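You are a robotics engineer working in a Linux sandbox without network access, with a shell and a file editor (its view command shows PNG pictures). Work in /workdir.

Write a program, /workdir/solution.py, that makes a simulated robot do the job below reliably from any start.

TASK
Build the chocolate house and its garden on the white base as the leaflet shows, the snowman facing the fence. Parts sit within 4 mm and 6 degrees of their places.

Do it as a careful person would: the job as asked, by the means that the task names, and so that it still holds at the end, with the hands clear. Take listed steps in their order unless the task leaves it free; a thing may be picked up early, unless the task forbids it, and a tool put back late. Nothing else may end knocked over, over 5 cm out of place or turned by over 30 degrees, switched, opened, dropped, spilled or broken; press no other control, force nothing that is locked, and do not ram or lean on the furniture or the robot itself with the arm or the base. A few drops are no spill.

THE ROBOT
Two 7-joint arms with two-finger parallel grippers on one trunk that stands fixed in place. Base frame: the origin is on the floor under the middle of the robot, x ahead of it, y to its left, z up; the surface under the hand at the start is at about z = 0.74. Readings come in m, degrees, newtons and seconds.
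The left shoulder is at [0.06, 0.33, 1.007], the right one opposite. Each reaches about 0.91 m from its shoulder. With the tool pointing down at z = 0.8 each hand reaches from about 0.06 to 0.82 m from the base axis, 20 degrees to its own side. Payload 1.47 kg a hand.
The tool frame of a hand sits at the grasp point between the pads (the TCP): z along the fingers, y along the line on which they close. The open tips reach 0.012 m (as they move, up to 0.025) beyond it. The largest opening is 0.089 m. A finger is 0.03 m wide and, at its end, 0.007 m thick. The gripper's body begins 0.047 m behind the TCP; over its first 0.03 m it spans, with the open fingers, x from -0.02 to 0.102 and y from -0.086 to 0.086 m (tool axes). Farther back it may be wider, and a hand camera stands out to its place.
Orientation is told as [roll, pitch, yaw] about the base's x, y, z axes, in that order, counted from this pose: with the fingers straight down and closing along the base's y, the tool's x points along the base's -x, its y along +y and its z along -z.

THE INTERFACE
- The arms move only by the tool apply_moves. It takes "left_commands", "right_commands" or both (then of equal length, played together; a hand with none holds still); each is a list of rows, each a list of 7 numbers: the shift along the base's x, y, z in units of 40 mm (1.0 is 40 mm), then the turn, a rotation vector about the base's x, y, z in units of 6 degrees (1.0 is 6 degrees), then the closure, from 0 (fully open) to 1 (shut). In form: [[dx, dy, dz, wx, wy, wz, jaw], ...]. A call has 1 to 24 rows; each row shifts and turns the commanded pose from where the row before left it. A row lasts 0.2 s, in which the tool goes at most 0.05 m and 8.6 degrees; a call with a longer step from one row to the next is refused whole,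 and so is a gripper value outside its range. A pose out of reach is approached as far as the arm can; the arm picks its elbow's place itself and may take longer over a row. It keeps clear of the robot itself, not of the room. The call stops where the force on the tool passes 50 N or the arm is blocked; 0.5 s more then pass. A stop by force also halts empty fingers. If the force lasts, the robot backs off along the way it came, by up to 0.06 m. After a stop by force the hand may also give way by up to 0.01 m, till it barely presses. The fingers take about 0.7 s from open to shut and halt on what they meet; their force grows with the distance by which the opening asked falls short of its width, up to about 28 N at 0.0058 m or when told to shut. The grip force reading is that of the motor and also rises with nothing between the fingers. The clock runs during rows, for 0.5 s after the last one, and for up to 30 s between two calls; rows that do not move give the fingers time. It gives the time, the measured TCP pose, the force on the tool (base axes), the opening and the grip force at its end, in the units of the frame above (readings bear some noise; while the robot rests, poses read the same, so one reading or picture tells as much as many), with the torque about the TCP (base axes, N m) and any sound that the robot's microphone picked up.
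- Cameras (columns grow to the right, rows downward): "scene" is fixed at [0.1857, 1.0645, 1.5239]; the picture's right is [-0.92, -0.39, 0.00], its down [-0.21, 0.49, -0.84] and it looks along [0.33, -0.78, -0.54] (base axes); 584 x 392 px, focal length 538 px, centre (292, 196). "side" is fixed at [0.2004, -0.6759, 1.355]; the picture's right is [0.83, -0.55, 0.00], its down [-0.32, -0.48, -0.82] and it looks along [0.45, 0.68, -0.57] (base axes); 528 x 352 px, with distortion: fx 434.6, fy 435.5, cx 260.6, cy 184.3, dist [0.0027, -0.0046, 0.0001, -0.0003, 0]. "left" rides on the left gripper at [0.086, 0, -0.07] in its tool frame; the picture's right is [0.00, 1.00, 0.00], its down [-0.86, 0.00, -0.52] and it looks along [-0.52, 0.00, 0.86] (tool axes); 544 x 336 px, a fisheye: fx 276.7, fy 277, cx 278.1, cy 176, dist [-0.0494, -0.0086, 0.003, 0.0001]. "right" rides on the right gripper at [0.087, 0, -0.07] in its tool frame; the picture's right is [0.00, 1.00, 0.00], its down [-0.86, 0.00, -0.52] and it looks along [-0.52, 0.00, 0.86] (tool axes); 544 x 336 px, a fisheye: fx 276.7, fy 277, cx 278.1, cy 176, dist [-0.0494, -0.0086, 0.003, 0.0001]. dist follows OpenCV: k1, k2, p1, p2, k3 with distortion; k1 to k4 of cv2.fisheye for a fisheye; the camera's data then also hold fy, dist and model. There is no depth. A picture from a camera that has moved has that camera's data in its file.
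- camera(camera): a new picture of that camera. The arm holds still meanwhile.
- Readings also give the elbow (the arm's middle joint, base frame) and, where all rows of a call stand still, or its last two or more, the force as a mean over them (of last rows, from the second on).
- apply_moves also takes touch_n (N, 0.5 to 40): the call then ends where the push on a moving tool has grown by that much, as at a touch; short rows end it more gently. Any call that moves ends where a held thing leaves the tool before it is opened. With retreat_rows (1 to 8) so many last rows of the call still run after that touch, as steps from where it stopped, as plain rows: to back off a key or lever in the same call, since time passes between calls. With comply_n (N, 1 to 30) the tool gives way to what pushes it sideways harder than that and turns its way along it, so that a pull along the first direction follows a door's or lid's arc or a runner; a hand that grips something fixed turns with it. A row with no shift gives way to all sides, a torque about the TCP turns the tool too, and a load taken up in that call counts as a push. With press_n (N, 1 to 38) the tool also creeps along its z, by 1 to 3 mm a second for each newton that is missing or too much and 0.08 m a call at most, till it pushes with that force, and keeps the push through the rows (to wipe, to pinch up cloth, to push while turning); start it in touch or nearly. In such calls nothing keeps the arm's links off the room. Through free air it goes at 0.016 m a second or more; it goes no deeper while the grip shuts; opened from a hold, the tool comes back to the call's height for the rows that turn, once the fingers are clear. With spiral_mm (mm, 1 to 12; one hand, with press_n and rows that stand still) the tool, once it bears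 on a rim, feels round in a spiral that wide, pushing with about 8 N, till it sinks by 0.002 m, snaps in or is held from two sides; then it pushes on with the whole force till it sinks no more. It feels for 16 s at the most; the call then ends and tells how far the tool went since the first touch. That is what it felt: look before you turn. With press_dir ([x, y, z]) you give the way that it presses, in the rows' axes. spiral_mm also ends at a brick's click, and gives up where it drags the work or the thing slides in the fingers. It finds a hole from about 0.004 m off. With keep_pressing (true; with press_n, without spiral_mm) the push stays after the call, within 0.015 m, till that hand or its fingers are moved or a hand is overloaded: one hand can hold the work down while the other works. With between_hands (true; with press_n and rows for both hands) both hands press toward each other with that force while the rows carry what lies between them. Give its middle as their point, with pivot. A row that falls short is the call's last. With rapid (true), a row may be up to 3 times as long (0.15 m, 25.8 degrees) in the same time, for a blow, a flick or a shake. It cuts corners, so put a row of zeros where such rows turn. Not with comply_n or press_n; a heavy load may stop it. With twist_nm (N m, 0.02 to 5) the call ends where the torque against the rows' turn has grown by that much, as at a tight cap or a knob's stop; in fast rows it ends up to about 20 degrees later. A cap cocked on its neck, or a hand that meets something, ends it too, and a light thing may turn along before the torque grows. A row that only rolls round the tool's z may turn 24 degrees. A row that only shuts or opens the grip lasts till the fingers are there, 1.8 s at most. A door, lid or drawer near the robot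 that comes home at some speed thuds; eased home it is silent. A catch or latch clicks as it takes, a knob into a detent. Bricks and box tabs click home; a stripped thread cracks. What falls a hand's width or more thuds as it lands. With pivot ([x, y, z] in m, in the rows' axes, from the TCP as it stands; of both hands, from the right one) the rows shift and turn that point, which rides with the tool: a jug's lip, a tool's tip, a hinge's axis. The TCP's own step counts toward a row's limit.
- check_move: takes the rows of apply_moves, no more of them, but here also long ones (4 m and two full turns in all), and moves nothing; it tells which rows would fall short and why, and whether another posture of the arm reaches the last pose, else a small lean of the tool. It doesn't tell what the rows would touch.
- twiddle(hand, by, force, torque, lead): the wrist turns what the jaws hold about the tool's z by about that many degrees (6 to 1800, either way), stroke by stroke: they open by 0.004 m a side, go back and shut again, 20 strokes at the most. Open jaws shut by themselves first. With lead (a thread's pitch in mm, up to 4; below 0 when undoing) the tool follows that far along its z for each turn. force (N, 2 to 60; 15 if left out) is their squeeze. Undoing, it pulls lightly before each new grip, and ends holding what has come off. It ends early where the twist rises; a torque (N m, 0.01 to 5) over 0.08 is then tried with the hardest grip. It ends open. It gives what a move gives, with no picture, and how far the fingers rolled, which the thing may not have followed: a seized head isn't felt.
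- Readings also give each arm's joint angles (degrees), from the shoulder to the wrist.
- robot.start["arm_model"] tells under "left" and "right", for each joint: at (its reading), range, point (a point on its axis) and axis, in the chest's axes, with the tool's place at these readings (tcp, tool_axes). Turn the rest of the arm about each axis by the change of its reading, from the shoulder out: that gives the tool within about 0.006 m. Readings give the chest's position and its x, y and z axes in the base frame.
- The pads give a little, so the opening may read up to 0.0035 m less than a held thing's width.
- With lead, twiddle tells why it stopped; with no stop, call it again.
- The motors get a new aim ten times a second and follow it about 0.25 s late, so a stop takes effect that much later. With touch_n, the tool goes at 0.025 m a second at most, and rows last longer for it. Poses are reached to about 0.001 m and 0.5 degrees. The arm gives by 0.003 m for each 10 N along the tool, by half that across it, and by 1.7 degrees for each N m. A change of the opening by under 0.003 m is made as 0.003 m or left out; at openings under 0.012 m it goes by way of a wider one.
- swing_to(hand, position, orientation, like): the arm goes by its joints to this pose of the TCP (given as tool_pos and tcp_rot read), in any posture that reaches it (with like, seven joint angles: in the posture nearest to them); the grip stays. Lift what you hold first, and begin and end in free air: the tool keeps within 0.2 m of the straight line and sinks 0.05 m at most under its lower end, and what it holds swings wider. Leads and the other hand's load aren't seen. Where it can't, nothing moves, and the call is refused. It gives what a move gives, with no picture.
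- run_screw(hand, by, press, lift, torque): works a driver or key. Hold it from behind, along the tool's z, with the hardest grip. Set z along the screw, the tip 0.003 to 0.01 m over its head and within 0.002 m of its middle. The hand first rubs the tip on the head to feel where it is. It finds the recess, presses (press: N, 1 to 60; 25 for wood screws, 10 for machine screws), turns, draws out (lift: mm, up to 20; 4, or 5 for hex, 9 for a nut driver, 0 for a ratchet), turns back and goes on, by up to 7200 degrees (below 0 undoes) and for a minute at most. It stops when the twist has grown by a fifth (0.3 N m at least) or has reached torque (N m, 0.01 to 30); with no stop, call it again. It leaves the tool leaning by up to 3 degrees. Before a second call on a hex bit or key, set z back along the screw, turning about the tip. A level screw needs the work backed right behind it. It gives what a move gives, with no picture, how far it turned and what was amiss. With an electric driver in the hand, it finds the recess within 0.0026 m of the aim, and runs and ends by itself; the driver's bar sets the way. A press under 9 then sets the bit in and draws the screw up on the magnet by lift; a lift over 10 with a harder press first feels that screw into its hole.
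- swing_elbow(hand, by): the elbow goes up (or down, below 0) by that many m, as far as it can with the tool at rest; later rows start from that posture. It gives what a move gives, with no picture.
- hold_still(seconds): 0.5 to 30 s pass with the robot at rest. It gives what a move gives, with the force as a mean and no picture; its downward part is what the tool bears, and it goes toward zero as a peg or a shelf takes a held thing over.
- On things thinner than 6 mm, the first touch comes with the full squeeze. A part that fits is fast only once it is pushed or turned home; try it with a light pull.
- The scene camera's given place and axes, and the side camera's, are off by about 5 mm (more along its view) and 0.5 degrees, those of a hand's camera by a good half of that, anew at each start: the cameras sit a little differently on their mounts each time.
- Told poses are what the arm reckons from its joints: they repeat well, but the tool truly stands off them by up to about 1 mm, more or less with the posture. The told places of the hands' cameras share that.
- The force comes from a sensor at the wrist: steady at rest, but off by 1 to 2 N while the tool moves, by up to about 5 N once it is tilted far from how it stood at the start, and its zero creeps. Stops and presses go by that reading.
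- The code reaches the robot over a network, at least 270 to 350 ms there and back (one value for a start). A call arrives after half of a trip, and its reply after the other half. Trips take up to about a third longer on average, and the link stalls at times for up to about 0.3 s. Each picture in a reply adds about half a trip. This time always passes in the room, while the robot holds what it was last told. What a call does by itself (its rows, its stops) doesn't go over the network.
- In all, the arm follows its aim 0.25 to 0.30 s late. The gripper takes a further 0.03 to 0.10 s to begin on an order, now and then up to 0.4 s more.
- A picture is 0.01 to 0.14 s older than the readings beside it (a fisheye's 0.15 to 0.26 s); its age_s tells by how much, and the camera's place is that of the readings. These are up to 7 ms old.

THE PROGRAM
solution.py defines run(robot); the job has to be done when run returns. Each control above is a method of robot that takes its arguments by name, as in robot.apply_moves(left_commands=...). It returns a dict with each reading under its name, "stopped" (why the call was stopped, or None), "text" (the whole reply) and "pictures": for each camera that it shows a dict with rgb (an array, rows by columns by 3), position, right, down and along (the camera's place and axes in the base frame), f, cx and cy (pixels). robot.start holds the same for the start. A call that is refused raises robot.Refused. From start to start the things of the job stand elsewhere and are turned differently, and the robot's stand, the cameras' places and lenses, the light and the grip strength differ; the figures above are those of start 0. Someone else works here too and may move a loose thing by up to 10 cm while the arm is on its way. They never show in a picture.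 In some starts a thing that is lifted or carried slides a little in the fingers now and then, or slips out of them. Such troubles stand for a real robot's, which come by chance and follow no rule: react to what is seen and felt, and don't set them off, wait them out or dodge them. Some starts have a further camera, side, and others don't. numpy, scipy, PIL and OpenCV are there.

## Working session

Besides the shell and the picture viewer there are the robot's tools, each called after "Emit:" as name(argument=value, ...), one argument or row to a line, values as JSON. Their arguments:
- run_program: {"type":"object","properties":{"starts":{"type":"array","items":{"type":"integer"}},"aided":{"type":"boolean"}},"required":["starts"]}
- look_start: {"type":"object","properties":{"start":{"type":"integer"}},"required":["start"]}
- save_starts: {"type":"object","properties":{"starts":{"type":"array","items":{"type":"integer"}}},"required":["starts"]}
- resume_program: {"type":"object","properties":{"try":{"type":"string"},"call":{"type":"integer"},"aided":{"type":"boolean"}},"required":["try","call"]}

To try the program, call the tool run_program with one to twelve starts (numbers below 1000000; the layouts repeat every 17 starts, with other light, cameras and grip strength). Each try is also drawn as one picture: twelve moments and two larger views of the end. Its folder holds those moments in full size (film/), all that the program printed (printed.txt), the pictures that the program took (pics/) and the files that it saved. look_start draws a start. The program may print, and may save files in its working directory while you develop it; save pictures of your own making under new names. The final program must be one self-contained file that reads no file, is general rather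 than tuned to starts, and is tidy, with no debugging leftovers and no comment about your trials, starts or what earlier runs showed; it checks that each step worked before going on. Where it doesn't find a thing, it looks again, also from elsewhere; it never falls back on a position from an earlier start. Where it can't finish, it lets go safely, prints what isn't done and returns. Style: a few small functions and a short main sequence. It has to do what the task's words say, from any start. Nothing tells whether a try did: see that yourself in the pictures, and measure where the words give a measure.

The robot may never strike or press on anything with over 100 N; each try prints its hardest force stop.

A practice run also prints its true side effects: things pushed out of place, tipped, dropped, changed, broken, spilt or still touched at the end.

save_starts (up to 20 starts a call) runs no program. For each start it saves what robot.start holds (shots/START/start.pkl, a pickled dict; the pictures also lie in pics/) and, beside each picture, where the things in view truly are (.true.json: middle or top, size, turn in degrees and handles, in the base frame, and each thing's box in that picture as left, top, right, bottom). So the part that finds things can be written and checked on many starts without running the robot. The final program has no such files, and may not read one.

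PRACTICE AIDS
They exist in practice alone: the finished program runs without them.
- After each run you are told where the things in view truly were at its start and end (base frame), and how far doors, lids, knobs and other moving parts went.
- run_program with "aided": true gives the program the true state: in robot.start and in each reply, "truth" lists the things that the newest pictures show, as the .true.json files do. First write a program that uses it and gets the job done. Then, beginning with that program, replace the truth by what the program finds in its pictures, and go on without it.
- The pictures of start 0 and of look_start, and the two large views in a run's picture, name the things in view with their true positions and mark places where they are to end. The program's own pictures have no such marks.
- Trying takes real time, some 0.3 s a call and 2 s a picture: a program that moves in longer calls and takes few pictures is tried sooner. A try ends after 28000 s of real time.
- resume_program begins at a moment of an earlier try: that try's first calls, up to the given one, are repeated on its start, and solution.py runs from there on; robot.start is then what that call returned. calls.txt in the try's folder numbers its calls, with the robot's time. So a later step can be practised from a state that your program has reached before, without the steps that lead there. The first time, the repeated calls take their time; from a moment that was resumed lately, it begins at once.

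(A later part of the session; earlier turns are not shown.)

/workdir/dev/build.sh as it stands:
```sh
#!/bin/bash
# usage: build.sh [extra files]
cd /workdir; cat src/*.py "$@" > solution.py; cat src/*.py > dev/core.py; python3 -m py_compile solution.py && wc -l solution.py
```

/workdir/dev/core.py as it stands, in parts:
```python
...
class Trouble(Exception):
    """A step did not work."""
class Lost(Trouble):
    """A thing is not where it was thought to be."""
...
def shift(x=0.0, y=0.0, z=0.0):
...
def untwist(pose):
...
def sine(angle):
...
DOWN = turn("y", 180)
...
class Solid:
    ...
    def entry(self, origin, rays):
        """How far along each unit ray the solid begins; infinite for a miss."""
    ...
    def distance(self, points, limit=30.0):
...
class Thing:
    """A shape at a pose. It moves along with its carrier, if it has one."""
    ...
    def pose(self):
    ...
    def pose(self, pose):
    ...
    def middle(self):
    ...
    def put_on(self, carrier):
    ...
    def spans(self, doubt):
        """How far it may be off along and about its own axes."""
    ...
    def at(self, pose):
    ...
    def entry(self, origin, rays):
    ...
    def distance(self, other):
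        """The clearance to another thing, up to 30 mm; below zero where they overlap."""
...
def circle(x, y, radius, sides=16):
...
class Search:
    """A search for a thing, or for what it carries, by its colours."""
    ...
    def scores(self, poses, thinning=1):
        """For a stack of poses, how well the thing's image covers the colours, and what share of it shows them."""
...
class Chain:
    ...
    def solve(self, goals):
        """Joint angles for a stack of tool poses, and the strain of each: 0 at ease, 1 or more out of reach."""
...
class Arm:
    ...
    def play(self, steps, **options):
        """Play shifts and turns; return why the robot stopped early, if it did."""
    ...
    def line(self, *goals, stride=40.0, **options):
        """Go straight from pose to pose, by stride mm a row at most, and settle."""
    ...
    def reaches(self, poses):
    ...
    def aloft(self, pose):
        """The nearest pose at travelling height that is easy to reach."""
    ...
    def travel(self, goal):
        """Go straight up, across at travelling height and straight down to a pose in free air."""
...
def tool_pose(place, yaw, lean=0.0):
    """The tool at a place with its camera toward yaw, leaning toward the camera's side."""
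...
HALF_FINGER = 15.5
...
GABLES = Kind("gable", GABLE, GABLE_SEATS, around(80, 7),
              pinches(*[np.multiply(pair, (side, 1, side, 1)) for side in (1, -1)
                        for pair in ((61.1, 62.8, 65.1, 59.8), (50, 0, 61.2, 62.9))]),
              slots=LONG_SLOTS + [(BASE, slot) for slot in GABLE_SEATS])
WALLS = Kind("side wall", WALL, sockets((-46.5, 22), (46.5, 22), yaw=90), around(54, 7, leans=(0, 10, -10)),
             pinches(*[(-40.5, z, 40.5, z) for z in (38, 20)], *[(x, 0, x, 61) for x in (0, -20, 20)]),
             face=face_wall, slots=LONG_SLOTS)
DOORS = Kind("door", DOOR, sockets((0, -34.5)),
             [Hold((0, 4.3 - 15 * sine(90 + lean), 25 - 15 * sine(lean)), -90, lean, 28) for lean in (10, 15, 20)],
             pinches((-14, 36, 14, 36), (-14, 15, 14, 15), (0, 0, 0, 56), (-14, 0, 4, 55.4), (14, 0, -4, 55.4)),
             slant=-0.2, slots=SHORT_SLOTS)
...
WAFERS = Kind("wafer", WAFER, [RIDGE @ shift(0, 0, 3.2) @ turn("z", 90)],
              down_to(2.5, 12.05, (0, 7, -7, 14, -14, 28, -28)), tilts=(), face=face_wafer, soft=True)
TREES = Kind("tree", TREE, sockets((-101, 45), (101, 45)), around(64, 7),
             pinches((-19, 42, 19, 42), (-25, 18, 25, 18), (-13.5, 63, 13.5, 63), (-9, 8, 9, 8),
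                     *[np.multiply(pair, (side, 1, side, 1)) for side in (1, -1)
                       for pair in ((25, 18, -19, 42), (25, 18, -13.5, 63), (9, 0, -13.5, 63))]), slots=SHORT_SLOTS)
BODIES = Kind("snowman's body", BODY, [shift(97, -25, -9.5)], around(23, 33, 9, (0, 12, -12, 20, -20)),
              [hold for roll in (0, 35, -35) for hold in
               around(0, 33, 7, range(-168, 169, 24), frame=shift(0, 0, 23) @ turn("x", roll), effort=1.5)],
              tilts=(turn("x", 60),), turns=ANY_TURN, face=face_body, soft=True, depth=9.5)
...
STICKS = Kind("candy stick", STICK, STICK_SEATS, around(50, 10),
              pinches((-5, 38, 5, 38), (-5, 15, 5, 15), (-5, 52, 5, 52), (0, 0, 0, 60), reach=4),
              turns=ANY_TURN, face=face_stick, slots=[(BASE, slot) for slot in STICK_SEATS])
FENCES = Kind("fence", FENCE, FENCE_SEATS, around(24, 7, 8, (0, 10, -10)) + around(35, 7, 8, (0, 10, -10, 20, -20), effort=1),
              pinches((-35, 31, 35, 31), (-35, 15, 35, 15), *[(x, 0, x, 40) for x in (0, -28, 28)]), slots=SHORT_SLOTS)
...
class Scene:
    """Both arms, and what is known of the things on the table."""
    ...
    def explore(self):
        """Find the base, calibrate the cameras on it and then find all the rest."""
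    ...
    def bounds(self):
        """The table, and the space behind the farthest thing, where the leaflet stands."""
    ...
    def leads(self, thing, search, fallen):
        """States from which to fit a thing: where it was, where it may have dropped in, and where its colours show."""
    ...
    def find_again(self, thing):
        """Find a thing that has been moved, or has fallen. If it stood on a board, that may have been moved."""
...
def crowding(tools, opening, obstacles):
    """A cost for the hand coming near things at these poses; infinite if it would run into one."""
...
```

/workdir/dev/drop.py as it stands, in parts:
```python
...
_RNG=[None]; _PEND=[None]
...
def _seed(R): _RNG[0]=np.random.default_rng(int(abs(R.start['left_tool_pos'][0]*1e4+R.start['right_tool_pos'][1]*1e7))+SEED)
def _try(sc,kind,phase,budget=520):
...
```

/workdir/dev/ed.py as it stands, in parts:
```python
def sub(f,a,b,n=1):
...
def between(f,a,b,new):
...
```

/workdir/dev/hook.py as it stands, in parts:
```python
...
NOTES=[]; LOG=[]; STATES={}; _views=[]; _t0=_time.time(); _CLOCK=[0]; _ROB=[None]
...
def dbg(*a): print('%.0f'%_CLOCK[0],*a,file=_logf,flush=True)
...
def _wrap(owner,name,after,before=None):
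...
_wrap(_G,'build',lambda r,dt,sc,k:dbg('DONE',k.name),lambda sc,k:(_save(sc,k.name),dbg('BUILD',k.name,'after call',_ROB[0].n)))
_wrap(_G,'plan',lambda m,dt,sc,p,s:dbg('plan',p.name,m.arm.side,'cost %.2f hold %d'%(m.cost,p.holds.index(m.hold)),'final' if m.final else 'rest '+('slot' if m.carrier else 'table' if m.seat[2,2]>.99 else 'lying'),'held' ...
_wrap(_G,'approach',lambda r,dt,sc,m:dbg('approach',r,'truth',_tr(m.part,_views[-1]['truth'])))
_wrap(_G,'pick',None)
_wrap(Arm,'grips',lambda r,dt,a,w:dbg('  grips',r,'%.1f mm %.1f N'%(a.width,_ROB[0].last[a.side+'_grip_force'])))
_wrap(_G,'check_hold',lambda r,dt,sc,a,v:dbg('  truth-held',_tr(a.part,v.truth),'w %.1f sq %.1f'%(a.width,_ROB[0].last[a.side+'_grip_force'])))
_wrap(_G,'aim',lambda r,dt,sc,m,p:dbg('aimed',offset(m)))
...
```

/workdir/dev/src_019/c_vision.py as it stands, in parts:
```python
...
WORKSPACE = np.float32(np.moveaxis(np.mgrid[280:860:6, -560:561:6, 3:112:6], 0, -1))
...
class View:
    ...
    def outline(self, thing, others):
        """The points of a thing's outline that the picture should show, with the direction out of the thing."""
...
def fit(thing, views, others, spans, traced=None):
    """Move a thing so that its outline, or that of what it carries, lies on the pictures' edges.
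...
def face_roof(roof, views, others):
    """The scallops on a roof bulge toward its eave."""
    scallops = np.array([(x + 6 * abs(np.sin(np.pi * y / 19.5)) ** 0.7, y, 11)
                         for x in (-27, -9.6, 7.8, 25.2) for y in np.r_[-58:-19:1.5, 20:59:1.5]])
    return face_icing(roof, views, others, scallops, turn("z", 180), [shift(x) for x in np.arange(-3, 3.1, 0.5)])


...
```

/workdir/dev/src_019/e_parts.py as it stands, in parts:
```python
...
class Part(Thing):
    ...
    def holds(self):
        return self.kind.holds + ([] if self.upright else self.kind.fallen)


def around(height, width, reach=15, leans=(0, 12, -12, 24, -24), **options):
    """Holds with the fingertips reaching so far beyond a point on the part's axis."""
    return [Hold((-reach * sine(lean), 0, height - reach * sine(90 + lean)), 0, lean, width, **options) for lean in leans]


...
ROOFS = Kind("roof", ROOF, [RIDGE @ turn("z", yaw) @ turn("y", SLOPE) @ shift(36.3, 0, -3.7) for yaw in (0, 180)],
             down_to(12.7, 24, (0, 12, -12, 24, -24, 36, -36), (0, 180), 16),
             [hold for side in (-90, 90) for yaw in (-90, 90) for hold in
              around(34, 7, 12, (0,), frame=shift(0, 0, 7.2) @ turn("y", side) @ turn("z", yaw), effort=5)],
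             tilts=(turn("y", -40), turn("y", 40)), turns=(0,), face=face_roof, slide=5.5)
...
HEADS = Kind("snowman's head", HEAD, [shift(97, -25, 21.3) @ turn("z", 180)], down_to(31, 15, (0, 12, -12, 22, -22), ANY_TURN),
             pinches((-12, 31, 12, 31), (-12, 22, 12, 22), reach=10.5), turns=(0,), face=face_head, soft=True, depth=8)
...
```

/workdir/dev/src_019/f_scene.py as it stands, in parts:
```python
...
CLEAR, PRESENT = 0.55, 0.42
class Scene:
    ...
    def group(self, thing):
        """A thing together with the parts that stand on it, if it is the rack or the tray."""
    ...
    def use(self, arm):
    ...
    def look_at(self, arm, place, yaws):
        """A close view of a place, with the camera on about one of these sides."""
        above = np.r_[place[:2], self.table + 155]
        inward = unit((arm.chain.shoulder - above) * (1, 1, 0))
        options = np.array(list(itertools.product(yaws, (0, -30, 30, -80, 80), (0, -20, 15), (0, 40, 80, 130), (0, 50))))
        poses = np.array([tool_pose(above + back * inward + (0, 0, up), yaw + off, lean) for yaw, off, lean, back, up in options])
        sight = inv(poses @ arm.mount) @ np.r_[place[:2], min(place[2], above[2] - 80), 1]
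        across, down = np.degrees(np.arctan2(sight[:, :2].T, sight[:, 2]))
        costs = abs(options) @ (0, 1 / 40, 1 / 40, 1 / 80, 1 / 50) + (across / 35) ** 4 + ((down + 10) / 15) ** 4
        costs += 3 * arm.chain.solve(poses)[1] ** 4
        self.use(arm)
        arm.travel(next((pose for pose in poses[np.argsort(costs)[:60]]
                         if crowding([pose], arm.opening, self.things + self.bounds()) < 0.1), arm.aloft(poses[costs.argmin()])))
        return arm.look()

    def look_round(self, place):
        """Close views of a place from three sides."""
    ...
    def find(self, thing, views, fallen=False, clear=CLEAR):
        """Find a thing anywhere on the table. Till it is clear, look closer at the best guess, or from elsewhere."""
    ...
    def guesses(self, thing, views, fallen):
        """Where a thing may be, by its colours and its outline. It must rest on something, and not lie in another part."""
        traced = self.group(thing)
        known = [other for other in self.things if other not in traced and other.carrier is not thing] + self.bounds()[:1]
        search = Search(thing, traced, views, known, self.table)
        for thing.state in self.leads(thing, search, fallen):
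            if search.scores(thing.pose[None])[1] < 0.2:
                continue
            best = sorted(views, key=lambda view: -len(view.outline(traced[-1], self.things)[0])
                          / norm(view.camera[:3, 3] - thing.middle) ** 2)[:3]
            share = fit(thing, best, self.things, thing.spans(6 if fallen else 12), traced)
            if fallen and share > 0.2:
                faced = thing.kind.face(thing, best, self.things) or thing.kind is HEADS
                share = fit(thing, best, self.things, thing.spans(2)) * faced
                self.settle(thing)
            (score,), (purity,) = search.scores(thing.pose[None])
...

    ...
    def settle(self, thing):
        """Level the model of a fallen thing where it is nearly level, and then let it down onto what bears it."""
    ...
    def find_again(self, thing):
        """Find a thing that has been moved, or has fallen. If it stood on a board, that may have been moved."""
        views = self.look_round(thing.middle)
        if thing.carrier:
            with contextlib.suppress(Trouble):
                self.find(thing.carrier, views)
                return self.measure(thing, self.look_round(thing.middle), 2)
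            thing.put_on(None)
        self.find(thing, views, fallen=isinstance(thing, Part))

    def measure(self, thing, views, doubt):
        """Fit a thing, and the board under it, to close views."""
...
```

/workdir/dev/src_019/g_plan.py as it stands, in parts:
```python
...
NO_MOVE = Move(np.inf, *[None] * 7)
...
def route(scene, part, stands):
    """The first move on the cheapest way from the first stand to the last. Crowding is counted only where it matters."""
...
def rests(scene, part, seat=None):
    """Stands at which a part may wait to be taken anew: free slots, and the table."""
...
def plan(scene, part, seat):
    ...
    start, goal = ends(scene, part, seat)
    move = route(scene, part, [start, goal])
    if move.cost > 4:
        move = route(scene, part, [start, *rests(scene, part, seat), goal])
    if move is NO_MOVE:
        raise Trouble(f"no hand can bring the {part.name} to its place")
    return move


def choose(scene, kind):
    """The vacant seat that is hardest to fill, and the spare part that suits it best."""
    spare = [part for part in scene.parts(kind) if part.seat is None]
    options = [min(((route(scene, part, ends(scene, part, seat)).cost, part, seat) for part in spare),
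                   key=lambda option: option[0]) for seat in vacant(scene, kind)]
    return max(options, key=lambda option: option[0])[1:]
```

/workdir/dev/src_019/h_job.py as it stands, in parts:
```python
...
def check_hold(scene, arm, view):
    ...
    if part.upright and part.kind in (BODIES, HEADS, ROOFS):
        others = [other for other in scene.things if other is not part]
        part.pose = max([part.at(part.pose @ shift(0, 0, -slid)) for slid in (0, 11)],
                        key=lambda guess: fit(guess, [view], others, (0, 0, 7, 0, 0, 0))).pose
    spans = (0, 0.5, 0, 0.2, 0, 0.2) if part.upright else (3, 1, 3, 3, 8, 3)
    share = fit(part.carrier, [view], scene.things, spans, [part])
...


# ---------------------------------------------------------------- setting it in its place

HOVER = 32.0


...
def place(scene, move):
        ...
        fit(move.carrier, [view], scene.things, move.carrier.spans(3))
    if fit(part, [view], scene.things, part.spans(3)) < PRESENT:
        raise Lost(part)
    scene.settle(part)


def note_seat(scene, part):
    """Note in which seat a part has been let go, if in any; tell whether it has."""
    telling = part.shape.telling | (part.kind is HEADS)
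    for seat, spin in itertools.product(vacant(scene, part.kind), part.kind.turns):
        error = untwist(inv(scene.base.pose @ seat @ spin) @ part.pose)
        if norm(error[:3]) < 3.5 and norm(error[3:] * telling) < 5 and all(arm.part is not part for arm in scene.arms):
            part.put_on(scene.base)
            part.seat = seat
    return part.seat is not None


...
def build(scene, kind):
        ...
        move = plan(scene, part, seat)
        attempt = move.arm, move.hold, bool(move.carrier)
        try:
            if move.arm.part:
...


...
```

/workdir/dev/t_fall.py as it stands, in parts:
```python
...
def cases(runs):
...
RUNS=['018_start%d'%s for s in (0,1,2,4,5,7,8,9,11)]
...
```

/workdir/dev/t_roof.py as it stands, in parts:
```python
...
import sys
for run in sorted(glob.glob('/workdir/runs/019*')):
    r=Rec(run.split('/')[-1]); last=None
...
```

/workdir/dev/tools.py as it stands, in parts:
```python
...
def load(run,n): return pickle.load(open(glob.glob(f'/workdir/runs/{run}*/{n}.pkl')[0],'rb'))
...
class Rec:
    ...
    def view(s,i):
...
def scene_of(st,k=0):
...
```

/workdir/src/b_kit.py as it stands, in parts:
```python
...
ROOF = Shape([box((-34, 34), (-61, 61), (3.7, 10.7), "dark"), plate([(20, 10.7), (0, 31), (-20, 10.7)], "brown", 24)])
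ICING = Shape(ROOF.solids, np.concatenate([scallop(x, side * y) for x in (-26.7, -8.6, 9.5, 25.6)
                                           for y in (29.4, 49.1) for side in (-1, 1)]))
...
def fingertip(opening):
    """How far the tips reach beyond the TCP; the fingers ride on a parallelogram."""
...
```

```bash
cd /workdir; cat > dev/t_base.py <<'E'
from tools import *
for run in ('019_start18','019_start19','019_start20','019_start21'):
    r=Rec(run)
    for i,f in enumerate(r.F):
        if f.get('find')==0 and i>30:
            sc=scene_of(f['state']); vs=[r.view(k) for k in f['views']]; t=sc.base; p=t.pose
            known=[o for o in sc.things if o is not t and o.carrier is not t]+sc.bounds()[:1]
            s=Search(t,[t]+[o for o in sc.things if o.carrier is t],vs,known,sc.table); print(run,i,'at true',s.scores(p[None]))
            for st in sc.leads(t,s,False)[1:8:2]: print('    ',untwist(inv(p)@st[1]),s.scores(st[1][None]))
E
dev/py dev/t_base.py
```

```text
019_start18 382 at true (array([0.24], dtype=float32), array([0.48], dtype=float32))
     [-0.31  2.26  0.08  0.    0.    0.57] (array([0.39], dtype=float32), array([0.5], dtype=float32))
019_start19 363 at true (array([0.57], dtype=float32), array([0.54], dtype=float32))
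     [1.65 3.5  0.07 0.   0.   1.26] (array([0.79], dtype=float32), array([0.56], dtype=float32))
     [1.95 3.99 0.07 0.   0.   1.41] (array([0.79], dtype=float32), array([0.56], dtype=float32))
019_start20 199 at true (array([-0.42], dtype=float32), array([0.41], dtype=float32))
     [ 471.62 -105.72    0.19   -0.     -0.    -99.13] (array([0.02], dtype=float32), array([0.17], dtype=float32))
     [ 409.88 -141.23    0.19    0.      0.     89.91] (array([0.01], dtype=float32), array([0.15], dtype=float32))
     [ 417.75  -70.51    0.19   -0.     -0.   -139.1 ] (array([0.01], dtype=float32), array([0.19], dtype=float32))
     [461.57 -77.49   0.19   0.     0.    70.73] (array([0.01], dtype=float32), array([0.21], dtype=float32))
019_start21 403 at true (array([0.08], dtype=float32), array([0.47], dtype=float32))
     [-0.39  0.93  0.44  0.    0.   -0.47] (array([0.15], dtype=float32), array([0.47], dtype=float32))
```

```bash
cd /workdir; cat > /tmp/e.py <<'E'
from ed import *
sub('src/c_vision.py','''    scallops = np.array([(x + 6 * abs(np.sin(np.pi * y / 19.5)) ** 0.7, y, 11)
                         for x in (-27, -9.6, 7.8, 25.2) for y in np.r_[-58:-19:1.5, 20:59:1.5]])
''','''    scallops = ICING.marks[:, 0] - 1.2 * ICING.marks[:, 4]
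''')
sub('src/e_parts.py','''        return self.kind.holds + ([] if self.upright else self.kind.fallen)
''','''        return self.kind.holds + ([] if self.upright else self.kind.fallen)

    def match(self, views, things, spans, slid=0.0):
        """How well a copy of it, slid down so far, can be fitted to some views, and at which pose."""
        copy = Thing(self.name, ICING if self.shape is ROOF and self.upright else self.shape, self.pose @ shift(0, 0, -slid))
        return fit(copy, views, [thing for thing in things if thing is not self], spans), copy.pose
''')
sub('src/h_job.py','''        others = [other for other in scene.things if other is not part]
        part.pose = max([part.at(part.pose @ shift(0, 0, -slid)) for slid in (0, 11)],
                        key=lambda guess: fit(guess, [view], others, (0, 0, 7, 0, 0, 0))).pose
''','''        spans = (5, 1, 6, 0, 2, 0) if part.kind is ROOFS else (0, 0, 7, 0, 0, 0)
        part.pose = max((part.match([view], scene.things, spans, slid) for slid in (0, 10)), key=lambda match: match[0])[1]
''')
sub('src/h_job.py','''    if fit(part, [view], scene.things, part.spans(3)) < PRESENT:
        raise Lost(part)
    scene.settle(part)
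''','''    share, part.pose = part.match([view], scene.things, part.spans(3))
    if share < PRESENT:
        raise Lost(part)
    scene.settle(part)
''')
sub('src/h_job.py','''    telling = part.shape.telling | (part.kind is HEADS)
''','''    telling, play = part.shape.telling | (part.kind is HEADS), 6 if part.kind.slots else 3.5
''')
sub('src/h_job.py','''< 3.5 and norm(error[3:] * telling) < 5 and all(arm.part is not part for arm in scene.arms):
            part.put_on(scene.base)
            part.seat = seat
''','''< play and norm(error[3:] * telling) < 5 and all(arm.part is not part for arm in scene.arms):
            part.state, part.seat = (scene.base, seat @ spin, True), seat
''')
sub('src/h_job.py','''        others = [other for other in scene.things if other is not part]
        shown = sum(len(view.outline(part, others)[0]) for view in views)
        if shown > 40 and fit(part.at(part.pose), views, others, part.spans(2)) < 0.0:
''','''        shown = sum(len(view.outline(part, scene.things)[0]) for view in views)
        if shown > 40 and part.match(views, scene.things, part.spans(3))[0] < 0.35:
''')
sub('src/f_scene.py','''        traced = self.group(thing)
        known = [other for other in self.things if other not in traced and other.carrier is not thing] + self.bounds()[:1]
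        search = Search(thing, traced, views, known, self.table)
''','''        traced, load = self.group(thing), [other for other in self.things if thing in (other, other.carrier)]
        known = [other for other in self.things if other not in load] + self.bounds()[:1]
        search = Search(thing, load, views, known, self.table)
''')
sub('src/f_scene.py','''            if search.scores(thing.pose[None])[1] < 0.2:
''','''            if search.scores(thing.pose[None])[1] < 0.2 or thing.middle[0] > WORKSPACE[..., 0].max():
''')
sub('src/f_scene.py','''        views = self.look_round(thing.middle)
        if thing.carrier:
            with contextlib.suppress(Trouble):
                self.find(thing.carrier, views)
                return self.measure(thing, self.look_round(thing.middle), 2)
            thing.put_on(None)
        self.find(thing, views, fallen=isinstance(thing, Part))
''','''        views, root = self.look_round(thing.middle), thing.carrier or thing
        if root in self.boards:
            seen = root.at(root.pose)
            if fit(seen, views, [other for other in self.things if other is not root], root.spans(12)) > 0.7:
                root.pose = seen.pose
            else:
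                self.find(root, views)
                views = self.look_round(thing.middle)
            with contextlib.suppress(Lost):
                return self.measure(thing, views, 2)
            thing.put_on(None)
        self.find(thing, views, fallen=isinstance(thing, Part))
''')
sub('src/f_scene.py','''        costs += 3 * arm.chain.solve(poses)[1] ** 4
        self.use(arm)
        arm.travel(next((pose for pose in poses[np.argsort(costs)[:60]]
                         if crowding([pose], arm.opening, self.things + self.bounds()) < 0.1), arm.aloft(poses[costs.argmin()])))
''','''        strain = arm.chain.solve(poses)[1]
        ranked, obstacles = np.argsort(costs + 3 * strain ** 4), self.things + self.bounds()
        free = (pose for pose in poses[ranked[strain[ranked] < 1][:60]] if crowding([pose], arm.opening, obstacles) < 0.1)
        self.use(arm)
        arm.travel(next(free, arm.aloft(poses[ranked[0]])))
''')
E
dev/py /tmp/e.py; dev/build.sh; cat > /tmp/a.py <<'E'
from tools import *
for run in sorted(glob.glob('/workdir/runs/019*')):
    r=Rec(run.split('/')[-1]); out=[]
    for i,f in enumerate(r.F):
        if f['before'] and f['before'][0][0] in('rack','tray') and len(f['views'])==2 and max(f['spans'])<=1:
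            t,vs,o,_,_=r.fit(i); b=t[0].at(t[0].pose); out.append('%s %.2f'%(b.name[0],fit(b,vs,o+t[1:],b.spans(12))))
    print(run[-2:],' '.join(out))
E
dev/py /tmp/a.py
```

```text
1686 solution.py
17 r 0.00 r 0.98 r 0.97 r 0.96 r 0.98 t 0.96 t 0.98 t 1.00 t 0.92 t 0.94 t 0.95 t 0.98
18 r 0.00 r 1.00 r 0.97 r 0.95 r 0.95 t 0.98 t 1.00 t 0.94 t 0.94 t 0.94 t 0.93 t 0.97
19 r 0.00 r 0.97 r 0.96 r 0.95 r 0.96 t 0.86 t 1.00 t 0.95 t 0.92 t 0.90 t 0.95 t 0.94
20 r 0.00 r 0.98 r 0.97 r 0.96 r 0.96 t 0.98 t 0.98 t 0.93 t 0.91 t 0.95 t 0.93 t 0.97
21 r 0.00 r 0.97 r 0.96 r 0.95 r 0.94 t 0.98 t 0.99 t 0.92 t 0.95 t 0.97 t 0.94 t 0.96
22 r 0.00 r 0.97 r 0.96 r 0.96 r 0.97 t 0.93 t 0.98 t 0.96 t 0.89 t 0.93 t 0.91 t 0.96
23 r 0.00 r 0.96 r 0.97 r 0.97 r 0.96 t 0.94 t 1.00 t 0.92 t 0.95 t 0.99 t 0.97 t 0.97
24 r 0.00 r 0.98 r 0.95 r 0.97 r 0.96 t 0.99 t 1.00 t 1.00 t 0.90 t 0.96 t 0.96 t 0.95
```

```bash
cd /workdir; cat > /tmp/e.py <<'E'
from ed import *
between('src/f_scene.py','''        if root in self.boards:
''','''            thing.put_on(None)
''','''        if root in self.boards:
            with contextlib.suppress(Trouble):
                seen = root.at(root.pose)
                if fit(seen, views, [other for other in self.things if other is not root], root.spans(12)) > 0.7:
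                    root.pose = seen.pose
                else:
                    self.find(root, views)
                    views = self.look_round(thing.middle)
                return self.measure(thing, views, 2)
''')
E
cat dev/ed.py; dev/py /tmp/e.py; sed -n '/def find_again/,/def measure/p' src/f_scene.py; for d in runs/01[2-79]*; do f=$d/log.txt; [ -f $f ] || f=$d/printed.txt; grep -H -B3 "left the tool" $f | grep -v "fit#" | cut -c6-150; done | head -70
```

```text
def sub(f,a,b,n=1):
    f='/workdir/src/'+f+'.py' if '/' not in f else f
    s=open(f).read(); assert s.count(a)>=1,(f,a); open(f,'w').write(s.replace(a,b) if n==0 else s.replace(a,b,n))
def between(f,a,b,new):
    f='/workdir/src/'+f+'.py' if '/' not in f else f
    s=open(f).read(); i=s.index(a); j=s.index(b,i) if b else len(s); open(f,'w').write(s[:i]+new+s[j:])
    def find_again(self, thing):
        """Find a thing that has been moved, or has fallen. If it stood on a board, that may have been moved."""
        views, root = self.look_round(thing.middle), thing.carrier or thing
        if root in self.boards:
            with contextlib.suppress(Trouble):
                seen = root.at(root.pose)
                if fit(seen, views, [other for other in self.things if other is not root], root.spans(12)) > 0.7:
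                    root.pose = seen.pose
                else:
                    self.find(root, views)
                    views = self.look_round(thing.middle)
                return self.measure(thing, views, 2)
            thing.put_on(None)
        self.find(thing, views, fallen=isinstance(thing, Part))

    def measure(self, thing, views, doubt):
013_start13/log.txt-414 move side wall left cost 0.12 [  0.     0.    63.82 180.     0.     0.  ] True
013_start13/log.txt-420 picked [-0.08  0.6   0.62 -0.11  0.23 -0.19] 6.7 22.7
013_start13/log.txt:424    call 164 apply_moves {} stopped in row 5 (left hand): the held thing left the tool; the commanded pose is now the meas

013_start13/log.txt-1344 move fence right cost 1.17 [ -2.92   0.    51.57 179.32  -0.    15.69] True
013_start13/log.txt-1350 picked [ 0.37 -0.01  0.22 -0.01 -0.06  0.33] 6.7 22.9
013_start13/log.txt:1355    call 559 apply_moves {} heard: thud | stopped in row 5 (right hand): the held thing left the tool; the commanded pose
013_start3/log.txt-626 move wafer left cost 1.53 [  0.     0.    27.52 180.     0.     0.  ] True
013_start3/log.txt-634 picked [ 0.55  0.07 -0.06  0.09 -0.13 -0.03] 14.1 0.0
013_start3/log.txt:635    call 278 apply_moves {} stopped in row 1 (left hand): the held thing left the tool; the commanded pose is now the measu
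013_start4/log.txt-871 move snowman's body right cost 0.12 [  0.     0.    39.52 180.     0.     0.  ] True
013_start4/log.txt-875    call 373 apply_moves {'touch_n': 7} stops so far: 1, the hardest at 50 N
013_start4/log.txt:877    call 374 apply_moves {} stops so far: 1, the hardest at 50 N | stopped in row 1 (right hand): the held thing left the t
015_start0/log.txt-543 aimed [-0.3  -0.29 20.38 -0.01 -0.07  0.17]
015_start0/log.txt:547    call 237 apply_moves {'touch_n': 4} stopped in row 17 (left hand): the held thing left the tool; the commanded pose is 
016_start0/log.txt-278 SEQ wafer 11.6 11.5/1.4@1.3 | 11.5/1.1 | up 11.5/1.2 | [-1.1 -1.5  4.5]
016_start0/log.txt-287 SEQ wafer 11.6 11.9/0.7@1.3 | 11.9/0.8 | up 11.9/0.6 | [-1.1 -0.5  3.5]
016_start0/log.txt-296 SEQ wafer 11.6 11.9/0.5@1.3 | 11.9/0.8 | up 11.9/0.2 | [-1.1 -1.5  3.5]
016_start0/log.txt:299    call 160 apply_moves {} stopped in row 1 (right hand): the held thing left the tool; the commanded pose is now the meas

016_start0/log.txt-437 SEQ  body 33 33.5/0.4@1.3 | 33.5/0.1 | up 33.5/0.4 | [-0.2 -2.3  3.1]
016_start0/log.txt-446 SEQ  body 33 33.1/1.1@1.3 | 33.1/1.1 | up 33.1/1.2 | [1.  0.4 3.1] ti
016_start0/log.txt-455 SEQ  body 33 33.1/0.9@1.3 | 33.1/0.5 | up 33.1/0.5 | [ 0.2 -1.4  3.1]
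016_start0/log.txt:459    call 275 apply_moves {} stopped in row 1 (right hand): the held thing left the tool; the commanded pose is now the meas

016_start0/log.txt-544 SEQ  head 15 15.5/0.3@1.3 | 15.5/0.6 | up 15.5/0.1 | 
016_start0/log.txt-553 SEQ  head 15 15.1/2.1@1.7 | 15.1/1.7 | up 15.1/1.3 | 
016_start0/log.txt-562 SEQ  head 15 15.5/0.8@1.3 | 15.5/0.7 | up 15.5/0.8 | 
016_start0/log.txt:567    call 350 apply_moves {} stopped in row 1 (right hand): the held thing left the tool; the commanded pose is now the meas

016_start0/log.txt-590 SEQ  head 14.2 14.4/3.1@1.5 | 14.4/3.1 | up 14.4/2.9 | 
016_start0/log.txt-599 SEQ  head 14.2 14.8/0.9@1.3 | 14.8/1.2 | up 14.8/1.0 | 
016_start0/log.txt-608 SEQ  head 14.2 14.8/0.2@1.3 | 14.8/0.8 | up 14.8/0.4 | 
016_start0/log.txt:612    call 383 apply_moves {} stopped in row 1 (right hand): the held thing left the tool; the commanded pose is now the meas

016_start0/log.txt-627 SEQ  head 13.4 14.4/0.5@1.3 | 14.4/1.3 | up 14.4/0.8 | 
016_start0/log.txt-636 SEQ  head 13.4 14.0/2.6@1.3 | 14.0/1.7 | up 14.0/1.5 | 
016_start0/log.txt-645 SEQ  head 13.4 14.0/2.2@1.3 | 14.0/2.8 | up 14.0/2.7 | 
016_start0/log.txt:648    call 411 apply_moves {} stopped in row 1 (right hand): the held thing left the tool; the commanded pose is now the meas
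016_start2/log.txt-299 SEQ wafer 11.6 12.0/0.9@1.3 | 12.0/0.8 | up 12.0/1.0 | [ 0.1 -1.5  4.9]
016_start2/log.txt-308 SEQ wafer 11.6 12.0/0.5@1.3 | 12.0/0.1 | up 12.0/0.0 | [ 0.1 -0.5  5.9]
016_start2/log.txt-317 SEQ wafer 11.1 11.5/1.6@1.3 | 11.5/1.8 | up 11.5/1.7 | [ 0.1 -1.5  4.9]
016_start2/log.txt:320    call 168 apply_moves {} stopped in row 1 (left hand): the held thing left the tool; the commanded pose is now the measu

016_start2/log.txt-422 SEQ  body 34 34.5/0.8@1.3 | 34.5/1.0 | up 34.5/0.5 | [-1.3  1.6  3.3]
016_start2/log.txt-431 SEQ  body 34 34.7/0.4@1.3 | 34.7/0.0 | up 34.5/0.1 | [-0.4  1.9  3.3]
016_start2/log.txt-441 SEQ  body 33 34.0/2.1@1.5 | 34.0/2.3 | up 34.0/1.8 | [-1.   0.6  3.3]
016_start2/log.txt:444    call 249 apply_moves {} stopped in row 1 (right hand): the held thing left the tool; the commanded pose is now the meas
016_start2/log.txt-451 SEQ  body 33 34.0/1.4@1.9 | 34.0/2.0 | up 34.0/2.5 | [-1.3  1.6  4.3]
016_start2/log.txt-460 SEQ  body 33 34.0/1.8@1.3 | 34.0/2.0 | up 34.0/2.4 | [-1.3  1.6  3.3]
016_start2/log.txt:463    call 263 apply_moves {} stopped in row 1 (right hand): the held thing left the tool; the commanded pose is now the meas

016_start2/log.txt-570 SEQ  head 15 15.6/0.5@1.3 | 15.6/0.3 | up 15.6/0.4 | 
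016_start2/log.txt-580 SEQ  head 15 15.6/0.3@1.3 | 15.6/0.2 | up 15.6/0.2 | 
016_start2/log.txt-589 SEQ  head 15 15.6/0.0@1.3 | 15.6/0.1 | up 15.6/0.1 | 
016_start2/log.txt:594    call 352 apply_moves {} stopped in row 1 (right hand): the held thing left the tool; the commanded pose is now the meas

016_start2/log.txt-616 SEQ  head 14.2 14.7/0.5@1.4 | 14.7/0.6 | up 14.7/1.0 | 
016_start2/log.txt-625 SEQ  head 14.2 14.5/2.2@1.3 | 14.5/2.1 | up 14.5/1.9 | 
016_start2/log.txt-634 SEQ  head 14.2 14.7/1.0@1.3 | 14.7/1.2 | up 14.7/0.1 | 
016_start2/log.txt:637    call 385 apply_moves {} stopped in row 1 (right hand): the held thing left the tool; the commanded pose is now the meas
016_start4/log.txt-239 SEQ wafer 12.05 12.3/0.8@1.3 | 12.3/0.8 | up 12.3/0.8 | [0.6 0.1 2.6] ti
016_start4/log.txt-248 SEQ wafer 12.05 12.3/0.2@1.4 | 12.3/0.4 | up 12.3/1.2 | [0.6 2.1 3.6] ti
016_start4/log.txt-257 SEQ wafer 11.6 12.0/1.0@1.3 | 12.0/1.0 | up 12.0/0.7 | [ 0.6 -0.9  2.6]
016_start4/log.txt:262    call 126 apply_moves {} stopped in row 1 (right hand): the held thing left the tool; the commanded pose is now the meas

016_start4/log.txt-465 SEQ  body 33 33.1/1.7@1.7 | 33.1/1.0 | up 33.1/1.7 | [ 0.8 -0.1  4. ]
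016_start4/log.txt-474 SEQ  body 32.2 33.1/2.1@1.3 | 33.1/2.1 | up 33.1/2.2 | [0.3 1.2 3. ] ti
016_start4/log.txt-484 SEQ  body 32.2 32.8/3.0@1.3 | 32.8/2.1 | up 32.8/1.5 | [ 0.8 -0.1  4. ]
016_start4/log.txt:487    call 288 apply_moves {} stopped in row 1 (right hand): the held thing left the tool; the commanded pose is now the meas
```

```bash
cd /workdir; for d in runs/01[79]*; do grep -H -B2 "left the tool" $d/log.txt | grep -v "fit#" | cut -c6-170; done | head -40; echo; for d in runs/018*; do echo $d $(cat $d/printed.txt | tr '\n' ' ' | cut -c1-420); done
```

```text
017_start16/log.txt-256   truth-held [-0.5  0.7 -0.4] tilt 0 dyaw -0.1 w 6.7 sq 27.4
017_start16/log.txt-256 plan gable left cost 0.15 hold 0 final held 0.1s
017_start16/log.txt:258    call 108 apply_moves {} heard: thud | stopped in row 6 (left hand): the held thing left the tool; the commanded pose is now the measured o

017_start16/log.txt:1164    call 546 apply_moves {'touch_n': 7} stopped in row 5 (right hand): the held thing left the tool; the commanded pose is now the measured o
017_start16/log.txt-1164 TROUBLE in aim the candy stick is not where it was
017_start16/log.txt-1164 look round [468.97 127.8  798.81]
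017_start16/log.txt:1165    call 547 apply_moves {} stopped in row 3 (right hand): the held thing left the tool; the commanded pose is now the measured one
017_start6/log.txt-1058   truth-held [-1.3  0.7  0.7] tilt 1 dyaw 0.3 w 6.7 sq 20.5
017_start6/log.txt-1058 plan fence right cost 0.46 hold 0 final held 0.1s
017_start6/log.txt:1063    call 496 swing_to {'hand': 'right', 'position': [0.45923289495893893, -0.10577721871122844, 1.0], 'orientation': [-0.0006381868550976359, 
019_start17/log.txt-977 approach True truth None
019_start17/log.txt-985   grips True 34.0 mm 2.0 N
019_start17/log.txt:987    call 451 apply_moves {} stopped in row 1 (right hand): the held thing left the tool; the commanded pose is now the measured one

019_start17/log.txt-1048 approach True truth None
019_start17/log.txt:1053    call 480 apply_moves {} stopped in row 1 (right hand): the held thing left the tool; the commanded pose is now the measured one
019_start22/log.txt-962 approach True truth None
019_start22/log.txt:967    call 440 apply_moves {} stopped in row 1 (left hand): the held thing left the tool; the commanded pose is now the measured one

runs/018_start0 o DROP-wall-swing o o o <379 pick: side wall wasn't caught> <405 approach: left arm fell short: stopped in row 9 (left hand): the force on the tool passed its limit at 50 N (the readings are from after the stop); the commanded pose is now the measured one> <434 pick: side wall wasn't caught> <434 plan: and can bring the side wall to its place> FAIL DROP-body-swing o o o <615 plan: and can bring the snowman's bo
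runs/018_start1 DROP-able-swing o <211 plan: and can bring the gable to its place> FAIL DROP-wall-swing o <285 plan: and can bring the side wall to its place> FAIL DROP-tick-swing o tickL1 OK calls 188 pics 48 sim 425 real 881 cpu 52
runs/018_start11 DROP-tree-swing o o o o o o o <536 approach: tree lost> o <560 build: out of time> FAIL DROP-body-swing o <640 plan: and can bring the snowman's body to its place> FAIL DROP-tick-swing o o <775 approach: candy stick lost> o o o <962 approach: candy stick lost> o o o o o <1199 build: out of time> FAIL calls 490 pics 141 sim 1208 real 2246 cpu 149
runs/018_start2 <141 plan: and can bring the door to its place> FAIL DROP-tree-descent o OK DROP-body-swing o <314 plan: and can bring the snowman's body to its place> FAIL calls 135 pics 34 sim 324 real 674 cpu 39
runs/018_start3 'experiment') or _run)(R) ~~~~~~~~~~~~~~~~~~~~~~~~~~~~~~~~~~~~~^^^ File "solution.py", line 1650, in experiment _seed(R); sc=Scene(R); sc.explore() ~~~~~~~~~~^^ File "solution.py", line 996, in explore views += calibrate(arm, self.base) + self.survey(arm) ~~~~~~~~~^^^^^^^^^^^^^^^^ File "solution.py", line 1576, in g try: r=f(*a,**k) ~^^^^^^
runs/018_start4 DROP-able-swing o o o ableL1 OK <374 approach: door lost> o o o <783 find: rack is nowhere to be seen> <783 build: out of time> FAIL DROP-ence-swing o enceR1 OK calls 377 pics 121 sim 913 real 1867 cpu 122
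runs/018_start5 o DROP-wall-swing o o o <346 approach: side wall lost> o o o o o o <597 build: out of time> FAIL DROP-body-swing o _bodyL1 <746 place: snowman's body lost> o <772 plan: and can bring the snowman's body to its place> FAIL DROP-ence-descent o o o <984 pick: fence wasn't caught> <1019 pick: fence wasn't caught> <1053 pick: fence wasn't caught> <1077 approach: fence lost> o <1143 pick: fence wasn't caught> <1175
runs/018_start7 DROP-able-swing o o o ableL1 OK DROP-door-descent o <481 plan: and can bring the door to its place> FAIL <520 pick: snowman's body lost> o DROP-body-descent o bodyL1 OK DROP-head-swing o <790 approach: snowman's head lost> o o o <955 approach: snowman's head lost> o <1013 approach: snowman's head lost> o o o <1155 build: out of time> FAIL calls 483 pics 128 sim 1162 real 2166 cpu 110
runs/018_start8 DROP-able-swing o ableL1 OK DROP-wall-descent o o <361 plan: and can bring the side wall to its place> FAIL o <469 pick: fence wasn't caught> <501 pick: fence wasn't caught> <513 approach: fence lost> o <543 plan: and can bring the fence to its place> FAIL calls 246 pics 59 sim 556 real 1078 cpu 74
runs/018_start9 DROP-able-descent o o o <499 set_in: gable would not go in> ^ableL1 <552 build: out of time> FAIL *ableL3 DROP-door-swing o o o <816 pick: door wasn't caught> <844 pick: door wasn't caught> <862 approach: left arm fell short: None> <880 approach: left arm fell short: stopped in row 8 (left hand): the force on the tool passed its limit at 50 N (the readings are from after the stop); the commanded pose is now the
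```

```bash
cd /workdir; cat > /tmp/e.py <<'E'
from ed import *
sub('src/g_plan.py','''    move = route(scene, part, [start, goal])
    if move.cost > 4:
        move = route(scene, part, [start, *rests(scene, part, seat), goal])
    if move is NO_MOVE:
        raise Trouble(f"no hand can bring the {part.name} to its place")
    return move
''','''    move = route(scene, part, [start, goal])
    return move if move.cost < 4 else route(scene, part, [start, *rests(scene, part, seat), goal])


def way_out(scene, part):
    """The level shift that gives a fallen part the most room, without running it into anything."""
    others = [thing for thing in scene.things + scene.bounds()[1:] if thing is not part]

    def rooms(step):
        return np.array([part.at(shift(*step) @ shift(0, 0, 2) @ part.pose).distance(other) for other in others])

    def cost(step):
        blocked = any((rooms(share * step) < np.minimum(rooms(0 * step), 1) - 1).any() for share in (0.25, 0.5, 1))
        return 100 * blocked + ((1 - rooms(step) / 30) ** 2).sum() + norm((part.middle + step)[:2] - (480, 0)) / 1000

    return min((np.array([x, y, 0]) for length in (25, 50) for x, y in circle(0, 0, length, 12)), key=cost)


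def finger_on(scene, part, step):
    """The arm and the tool pose that best put the shut fingertips on top of a part, to drag it by a step."""
    obstacles = scene.bounds() + [thing for thing in scene.things if thing is not part]
    options = []
    for x, y in [(0, 0)] + circle(0, 0, 18, 6):
        above = part.middle + (x, y, 100)
        drop = part.entry(above, np.array([[0.0, 0.0, -1.0]]))[0]
        for arm, yaw, lean in itertools.product(scene.arms, range(0, 360, 45), (0, 25, -25) if drop < np.inf else ()):
            tool = tool_pose(above - (0, 0, drop - HALF_FINGER * abs(sine(lean))), yaw, lean) @ shift(0, 0, -fingertip(0))
            options.append((np.hypot(x, y) / 18 + abs(lean) / 25, arm, tool))
    ranked = sorted(options, key=lambda option: option[0] + 2 * option[1].chain.solve([option[2]])[1][0] ** 2)
    for _, arm, tool in ranked:
        way = [tool, shift(*step) @ tool, shift(0, 0, 40) @ tool]
        if arm.reaches(way).all() and crowding(way, 0, obstacles) < 2:
            return arm, tool
    raise Trouble(f"no hand can get at the {part.name}")
''')
sub('src/h_job.py','''

# ---------------------------------------------------------------- setting it in its place
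''','''

def drag(scene, part):
    """Pull a part that can't be gripped where it lies out into the open, under the fingertips."""
    step = way_out(scene, part)
    arm, tool = finger_on(scene, part, step)
    arm.opening = 0
    scene.use(arm)
    arm.travel(shift(0, 0, 15) @ tool)
    arm.line(shift(0, 0, -2) @ tool, stride=0.7, touch_n=4)
    arm.play([np.r_[step / 20, 0, 0, 0]] * 20, press_n=3, press_dir=[0, 0, -1], touch_n=10)
    arm.line(shift(0, 0, 45) @ arm.pose, stride=10)
    part.state = None, shift(*step) @ part.pose, part.upright
    scene.find_again(part)


# ---------------------------------------------------------------- setting it in its place
''')
sub('src/h_job.py','''        attempt = move.arm, move.hold, bool(move.carrier)
''','''        if move is NO_MOVE:
            if part.upright or any(arm.part for arm in scene.arms):
                break
            drag(scene, part)
            continue
        attempt = move.arm, move.hold, bool(move.carrier)
''')
sub('dev/hook.py',"lambda m,dt,sc,p,s:dbg('plan',p.name,m.arm.side,","lambda m,dt,sc,p,s:dbg('plan NONE') if m.arm is None else dbg('plan',p.name,m.arm.side,")
sub('dev/hook.py',"_wrap(_G,'pick',None)","_wrap(_G,'pick',None)\n_wrap(_G,'drag',None,lambda sc,p:(dbg('DRAG',p.name),NOTES.append('drag')))\n_wrap(_G,'way_out',lambda r,dt,*a:dbg('  way',r,dt))")
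E
dev/py /tmp/e.py; dev/build.sh; cat dev/t_fall3.py; cat dev/t_fall.py | head -30
```

```text
1733 solution.py
from t_fall import *
import os
only=sys.argv[1:]; C=pickle.load(open('/tmp/found.pkl','rb')) if os.path.exists('/tmp/found.pkl') else {}
for name,R,sc,part,idx,t in cases(RUNS):
    if only and name not in only: continue
    if name not in C:
        vs=[R.view(i) for i in idx]; part.put_on(None); G=sorted(sc.guesses(part,vs,True),key=lambda g:-g.merit)
        C[name]=None
        if G and G[0].share>.55: sc.adopt(part,G[0]); C[name]=part.pose,part.upright
        pickle.dump(C,open('/tmp/found.pkl','wb'))
    if C[name] is None: continue
    part.state=(None,)+C[name]; out=[]; t0=time.time(); seat=vacant(sc,part.kind)[0]
    for _ in range(4):
        try: m=plan(sc,part,seat)
        except Trouble:
            st=first_stand(sc,part); a=np.isfinite(st.costs).any((0,2)).sum()
            for h in range(len(part.holds)):
                for arm in (0,1):
                    while np.isfinite(st.costs[arm,h].min()) and not st.confirm(arm,h): pass
            out.append('NO PLAN reach %d free %s near %s'%(a,np.flatnonzero(np.isfinite(st.costs).any((0,2))),[(t.name,round(part.distance(t))) for t in sc.things if t is not part and part.distance(t)<25])); break
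        out.append('%s %s %.1f h%d w%.0f lean %.0f>%.0f'%('final' if m.final else 'slot' if m.carrier else 'stand' if m.seat[2,2]>.99 else 'lay',m.arm.side[0],m.cost,part.holds.index(m.hold),m.hold.width,*[np.degrees(np.arccos(-T[2,2])) for T in (grasp(m),seat_pose(m)@m.hold.pose)]))
        part.state=m.carrier,m.seat,bool(m.carrier or m.seat[2,2]>.99)
        if m.final: break
    print(name,'%.0fs'%(time.time()-t0),' | '.join(out),flush=True)
from tools import *
import re
TN={'gable':'gable wall','side wall':'side wall','door':'door slab','tree':'fir tree','fence':'fence panel','roof':'roof slab','candy stick':'candy stick',"snowman's body":'snowman body','wafer':'wafer roll'}
def cases(runs):
    for r in runs:
        R=Rec(r); log=open(R.dir+'/log.txt').read()
        for m in re.finditer(r'DROP (.*) (swing|descent|lift) .*?\n(?:.*\n)*?\d+ find (.*) views \[(.*)\]',log):
            idx=list(map(int,m[4].split(','))); f=next(f for f in R.F if 'find' in f and f['views']==idx)
            sc=scene_of(f['state']); part=sc.things[f['find']]; cand=[]
            for v in R.V[idx[0]:idx[0]+14]:
                for t in v['truth'] or []:
                    c=np.array(t['centre'])*1e3
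                    if t['name']==TN.get(part.name) and all(norm(c-o.middle)>6 for o in sc.parts(part.kind) if o is not part): cand.append(t)
            yield r[4:].replace('start','')+part.name[-4:],R,sc,part,idx,(cand[0] if cand else None)
RUNS=['018_start%d'%s for s in (0,1,2,4,5,7,8,9,11)]
if __name__=='__main__':
    ims=[]
    for name,R,sc,part,idx,t in cases(RUNS):
        if not ims: print(t)
        if t is None: print(name,None); continue
        c=np.array(t['centre'])*1e3; print(name,c,t['tilt'],end=' | ')
        vs=[R.view(i) for i in idx]; v=min(vs,key=lambda v:norm(v.pixels(c)-(272,150)))
        u=v.pixels(c); im=cv2.getRectSubPix(v.rgb[:,:,::-1].astype(np.uint8),(190,150),(float(u[0]),float(u[1])))[::-1,::-1].copy()
        cv2.putText(im,name,(3,14),0,.5,(0,255,255),1); ims.append(im)
    mont(ims,6)
```

```bash
cd /workdir; cat > /tmp/e.py <<'E'
from ed import *
sub('src/h_job.py','''            if part.upright or any(arm.part for arm in scene.arms):
''','''            if part.carrier:
''')
sub('src/h_job.py','''    part.state = None, shift(*step) @ part.pose, part.upright
''','''    part.pose = shift(*step) @ part.pose
''')
E
dev/py /tmp/e.py; dev/build.sh; cat > /tmp/a.py <<'E'
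from t_fall import *
C=pickle.load(open('/tmp/found.pkl','rb'))
for name,R,sc,part,idx,t in cases(RUNS):
    if C.get(name) is None: continue
    part.state=(None,)+C[name]; t0=time.time()
    st=way_out(sc,part); t1=time.time()
    try: a,tool=finger_on(sc,part,st); s=a.side+str(untwist(inv(DOWN)@tool).round())
    except Trouble as e: s=e
    print(name,st.round(),s,'%.1f %.1f'%(t1-t0,time.time()-t1),[(t.name,round(part.distance(t)),round(part.at(shift(*st)@part.pose).distance(t))) for t in sc.things if t is not part and part.distance(t)<25])
E
dev/py /tmp/a.py
```

```text
1733 solution.py
0wall [-25. -43.   0.] left[-574.  170. -787.    0.   -0.  180.] 0.3 2.6 [('base', 0, 0)]
0body [13. 22.  0.] right[-609.  -98. -814.    0.   -0.  180.] 0.4 2.0 [('tray', -1, -1), ('fence', 12, 3), ('candy stick', 3, 4), ('candy stick', 6, 30)]
0ence [-25. -43.   0.] right[-520.   74. -787.    0.   -0.  180.] 0.5 2.2 [('base', 0, 0)]
1able [-50.   0.   0.] left[-753.  260. -868.  -29.   12.  132.] 0.4 0.4 []
1wall [ -0. -50.   0.] left[-547.  321. -841.    0.   -0.  180.] 0.3 0.4 [('rack', 0, 0), ('side wall', 21, 30)]
1tick [ 25. -43.   0.] left[-412.    6. -840.    0.   -0.  180.] 0.3 0.4 [('base', 0, 27)]
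2tree [ 0. 50.  0.] left[-607.  208. -858.    0.   -0.  180.] 0.4 0.4 [('base', -7, 8)]
2body [-43.  25.   0.] left[-547.   -7. -819.    0.   -0.  180.] 0.4 0.4 [('base', 0, 0)]
4ence [-50.   0.   0.] right[-572. -306. -810.    0.   -0.  180.] 0.5 0.4 [('tray', -7, -7), ('fence', 24, 30)]
5wall [ 25. -43.   0.] right[-425.  186. -841.    0.   -0.  180.] 0.3 0.3 [('base', 0, 0)]
5body [25. 43.  0.] left[-385.  -76. -799.    0.   -0.  180.] 0.4 1.0 []
5ence [ -0. -50.   0.] left[-485.   54. -813.    0.   -0.  180.] 0.5 1.0 [('base', -8, 30)]
7able [ 25. -43.   0.] left[-504.  255. -880.    0.   -0.  180.] 0.5 1.1 [('rack', -1, 6), ('side wall', 9, 30), ('gable', 10, 17)]
7door [ 43. -25.   0.] left[-456.  -29. -792.  -20.   20.   88.] 0.2 1.9 [('base', 0, 0), ('gable', 2, 30)]
7body [-25.  43.   0.] left[-663.   38. -800.   -0.    0.    0.] 0.3 1.7 [('roof', 0, 30)]
7head [ 0. 50.  0.] right[-582. -478. -789.    0.   -0.  180.] 0.6 0.7 []
8able [ 43. -25.   0.] left[-575.  285. -870.    0.   -0.  180.] 0.5 0.3 [('rack', -7, 26)]
8wall [ 25. -43.   0.] left[-451.   87. -837.    0.   -0.  180.] 0.2 0.4 [('base', -8, -8), ('gable', 5, 30)]
9able [ 25. -43.   0.] left[-468.  -80. -873.    0.   -0.  180.] 0.5 0.4 [('base', -8, 24)]
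9door [50.  0.  0.] right[-380.   19. -787.    0.   -0.  135.] 0.2 1.7 [('base', 0, 0)]
9tree [-22.  12.   0.] right[-606. -141. -771.    0.   -0.  180.] 0.3 1.4 [('tray', 1, 8), ('fence', 16, 30), ('roof', 22, 30)]
11tree [-43. -25.   0.] left[-626.   76. -787.    0.   -0.  180.] 0.4 1.4 [('base', 0, 0)]
11tick [-50.   0.   0.] no hand can get at the candy stick 0.5 1.1 [('base', 0, 27), ('tree', -3, 30)]
```

```bash
cd /workdir; cat > dev/x_quick.py <<'E'
SEED=2
_plan1=plan; _FORCE=[0]
def plan(sc,part,seat):
    if _FORCE[0] and part.carrier is None and not part.upright and not part.kind.soft:
        _FORCE[0]=0; return NO_MOVE
    return _plan1(sc,part,seat)
def experiment(R):
    _seed(R); sc=Scene(R); sc.explore(); rng=_RNG[0]
    S=[[(GABLES,1),(GABLES,0),(WALLS,1),(DOORS,1)],[(GABLES,0),(GABLES,0),(ROOFS,1),(ROOFS,1),(WAFERS,1)],
       [(TREES,1),(BODIES,1),(HEADS,1)],[(WALLS,1),(STICKS,1),(FENCES,1),(TREES,1)]][rng.integers(4)]
    for k,d in S:
        _FORCE[0]=rng.uniform()<.3
        ok=_try(sc,k,rng.choice(['swing','lift','descent']) if d else None,420)
        if not ok and k in (GABLES,ROOFS,BODIES): break
E
dev/build.sh dev/hook.py dev/drop.py dev/x_quick.py; cp -r src dev/src_020
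```

```text
1871 solution.py
```

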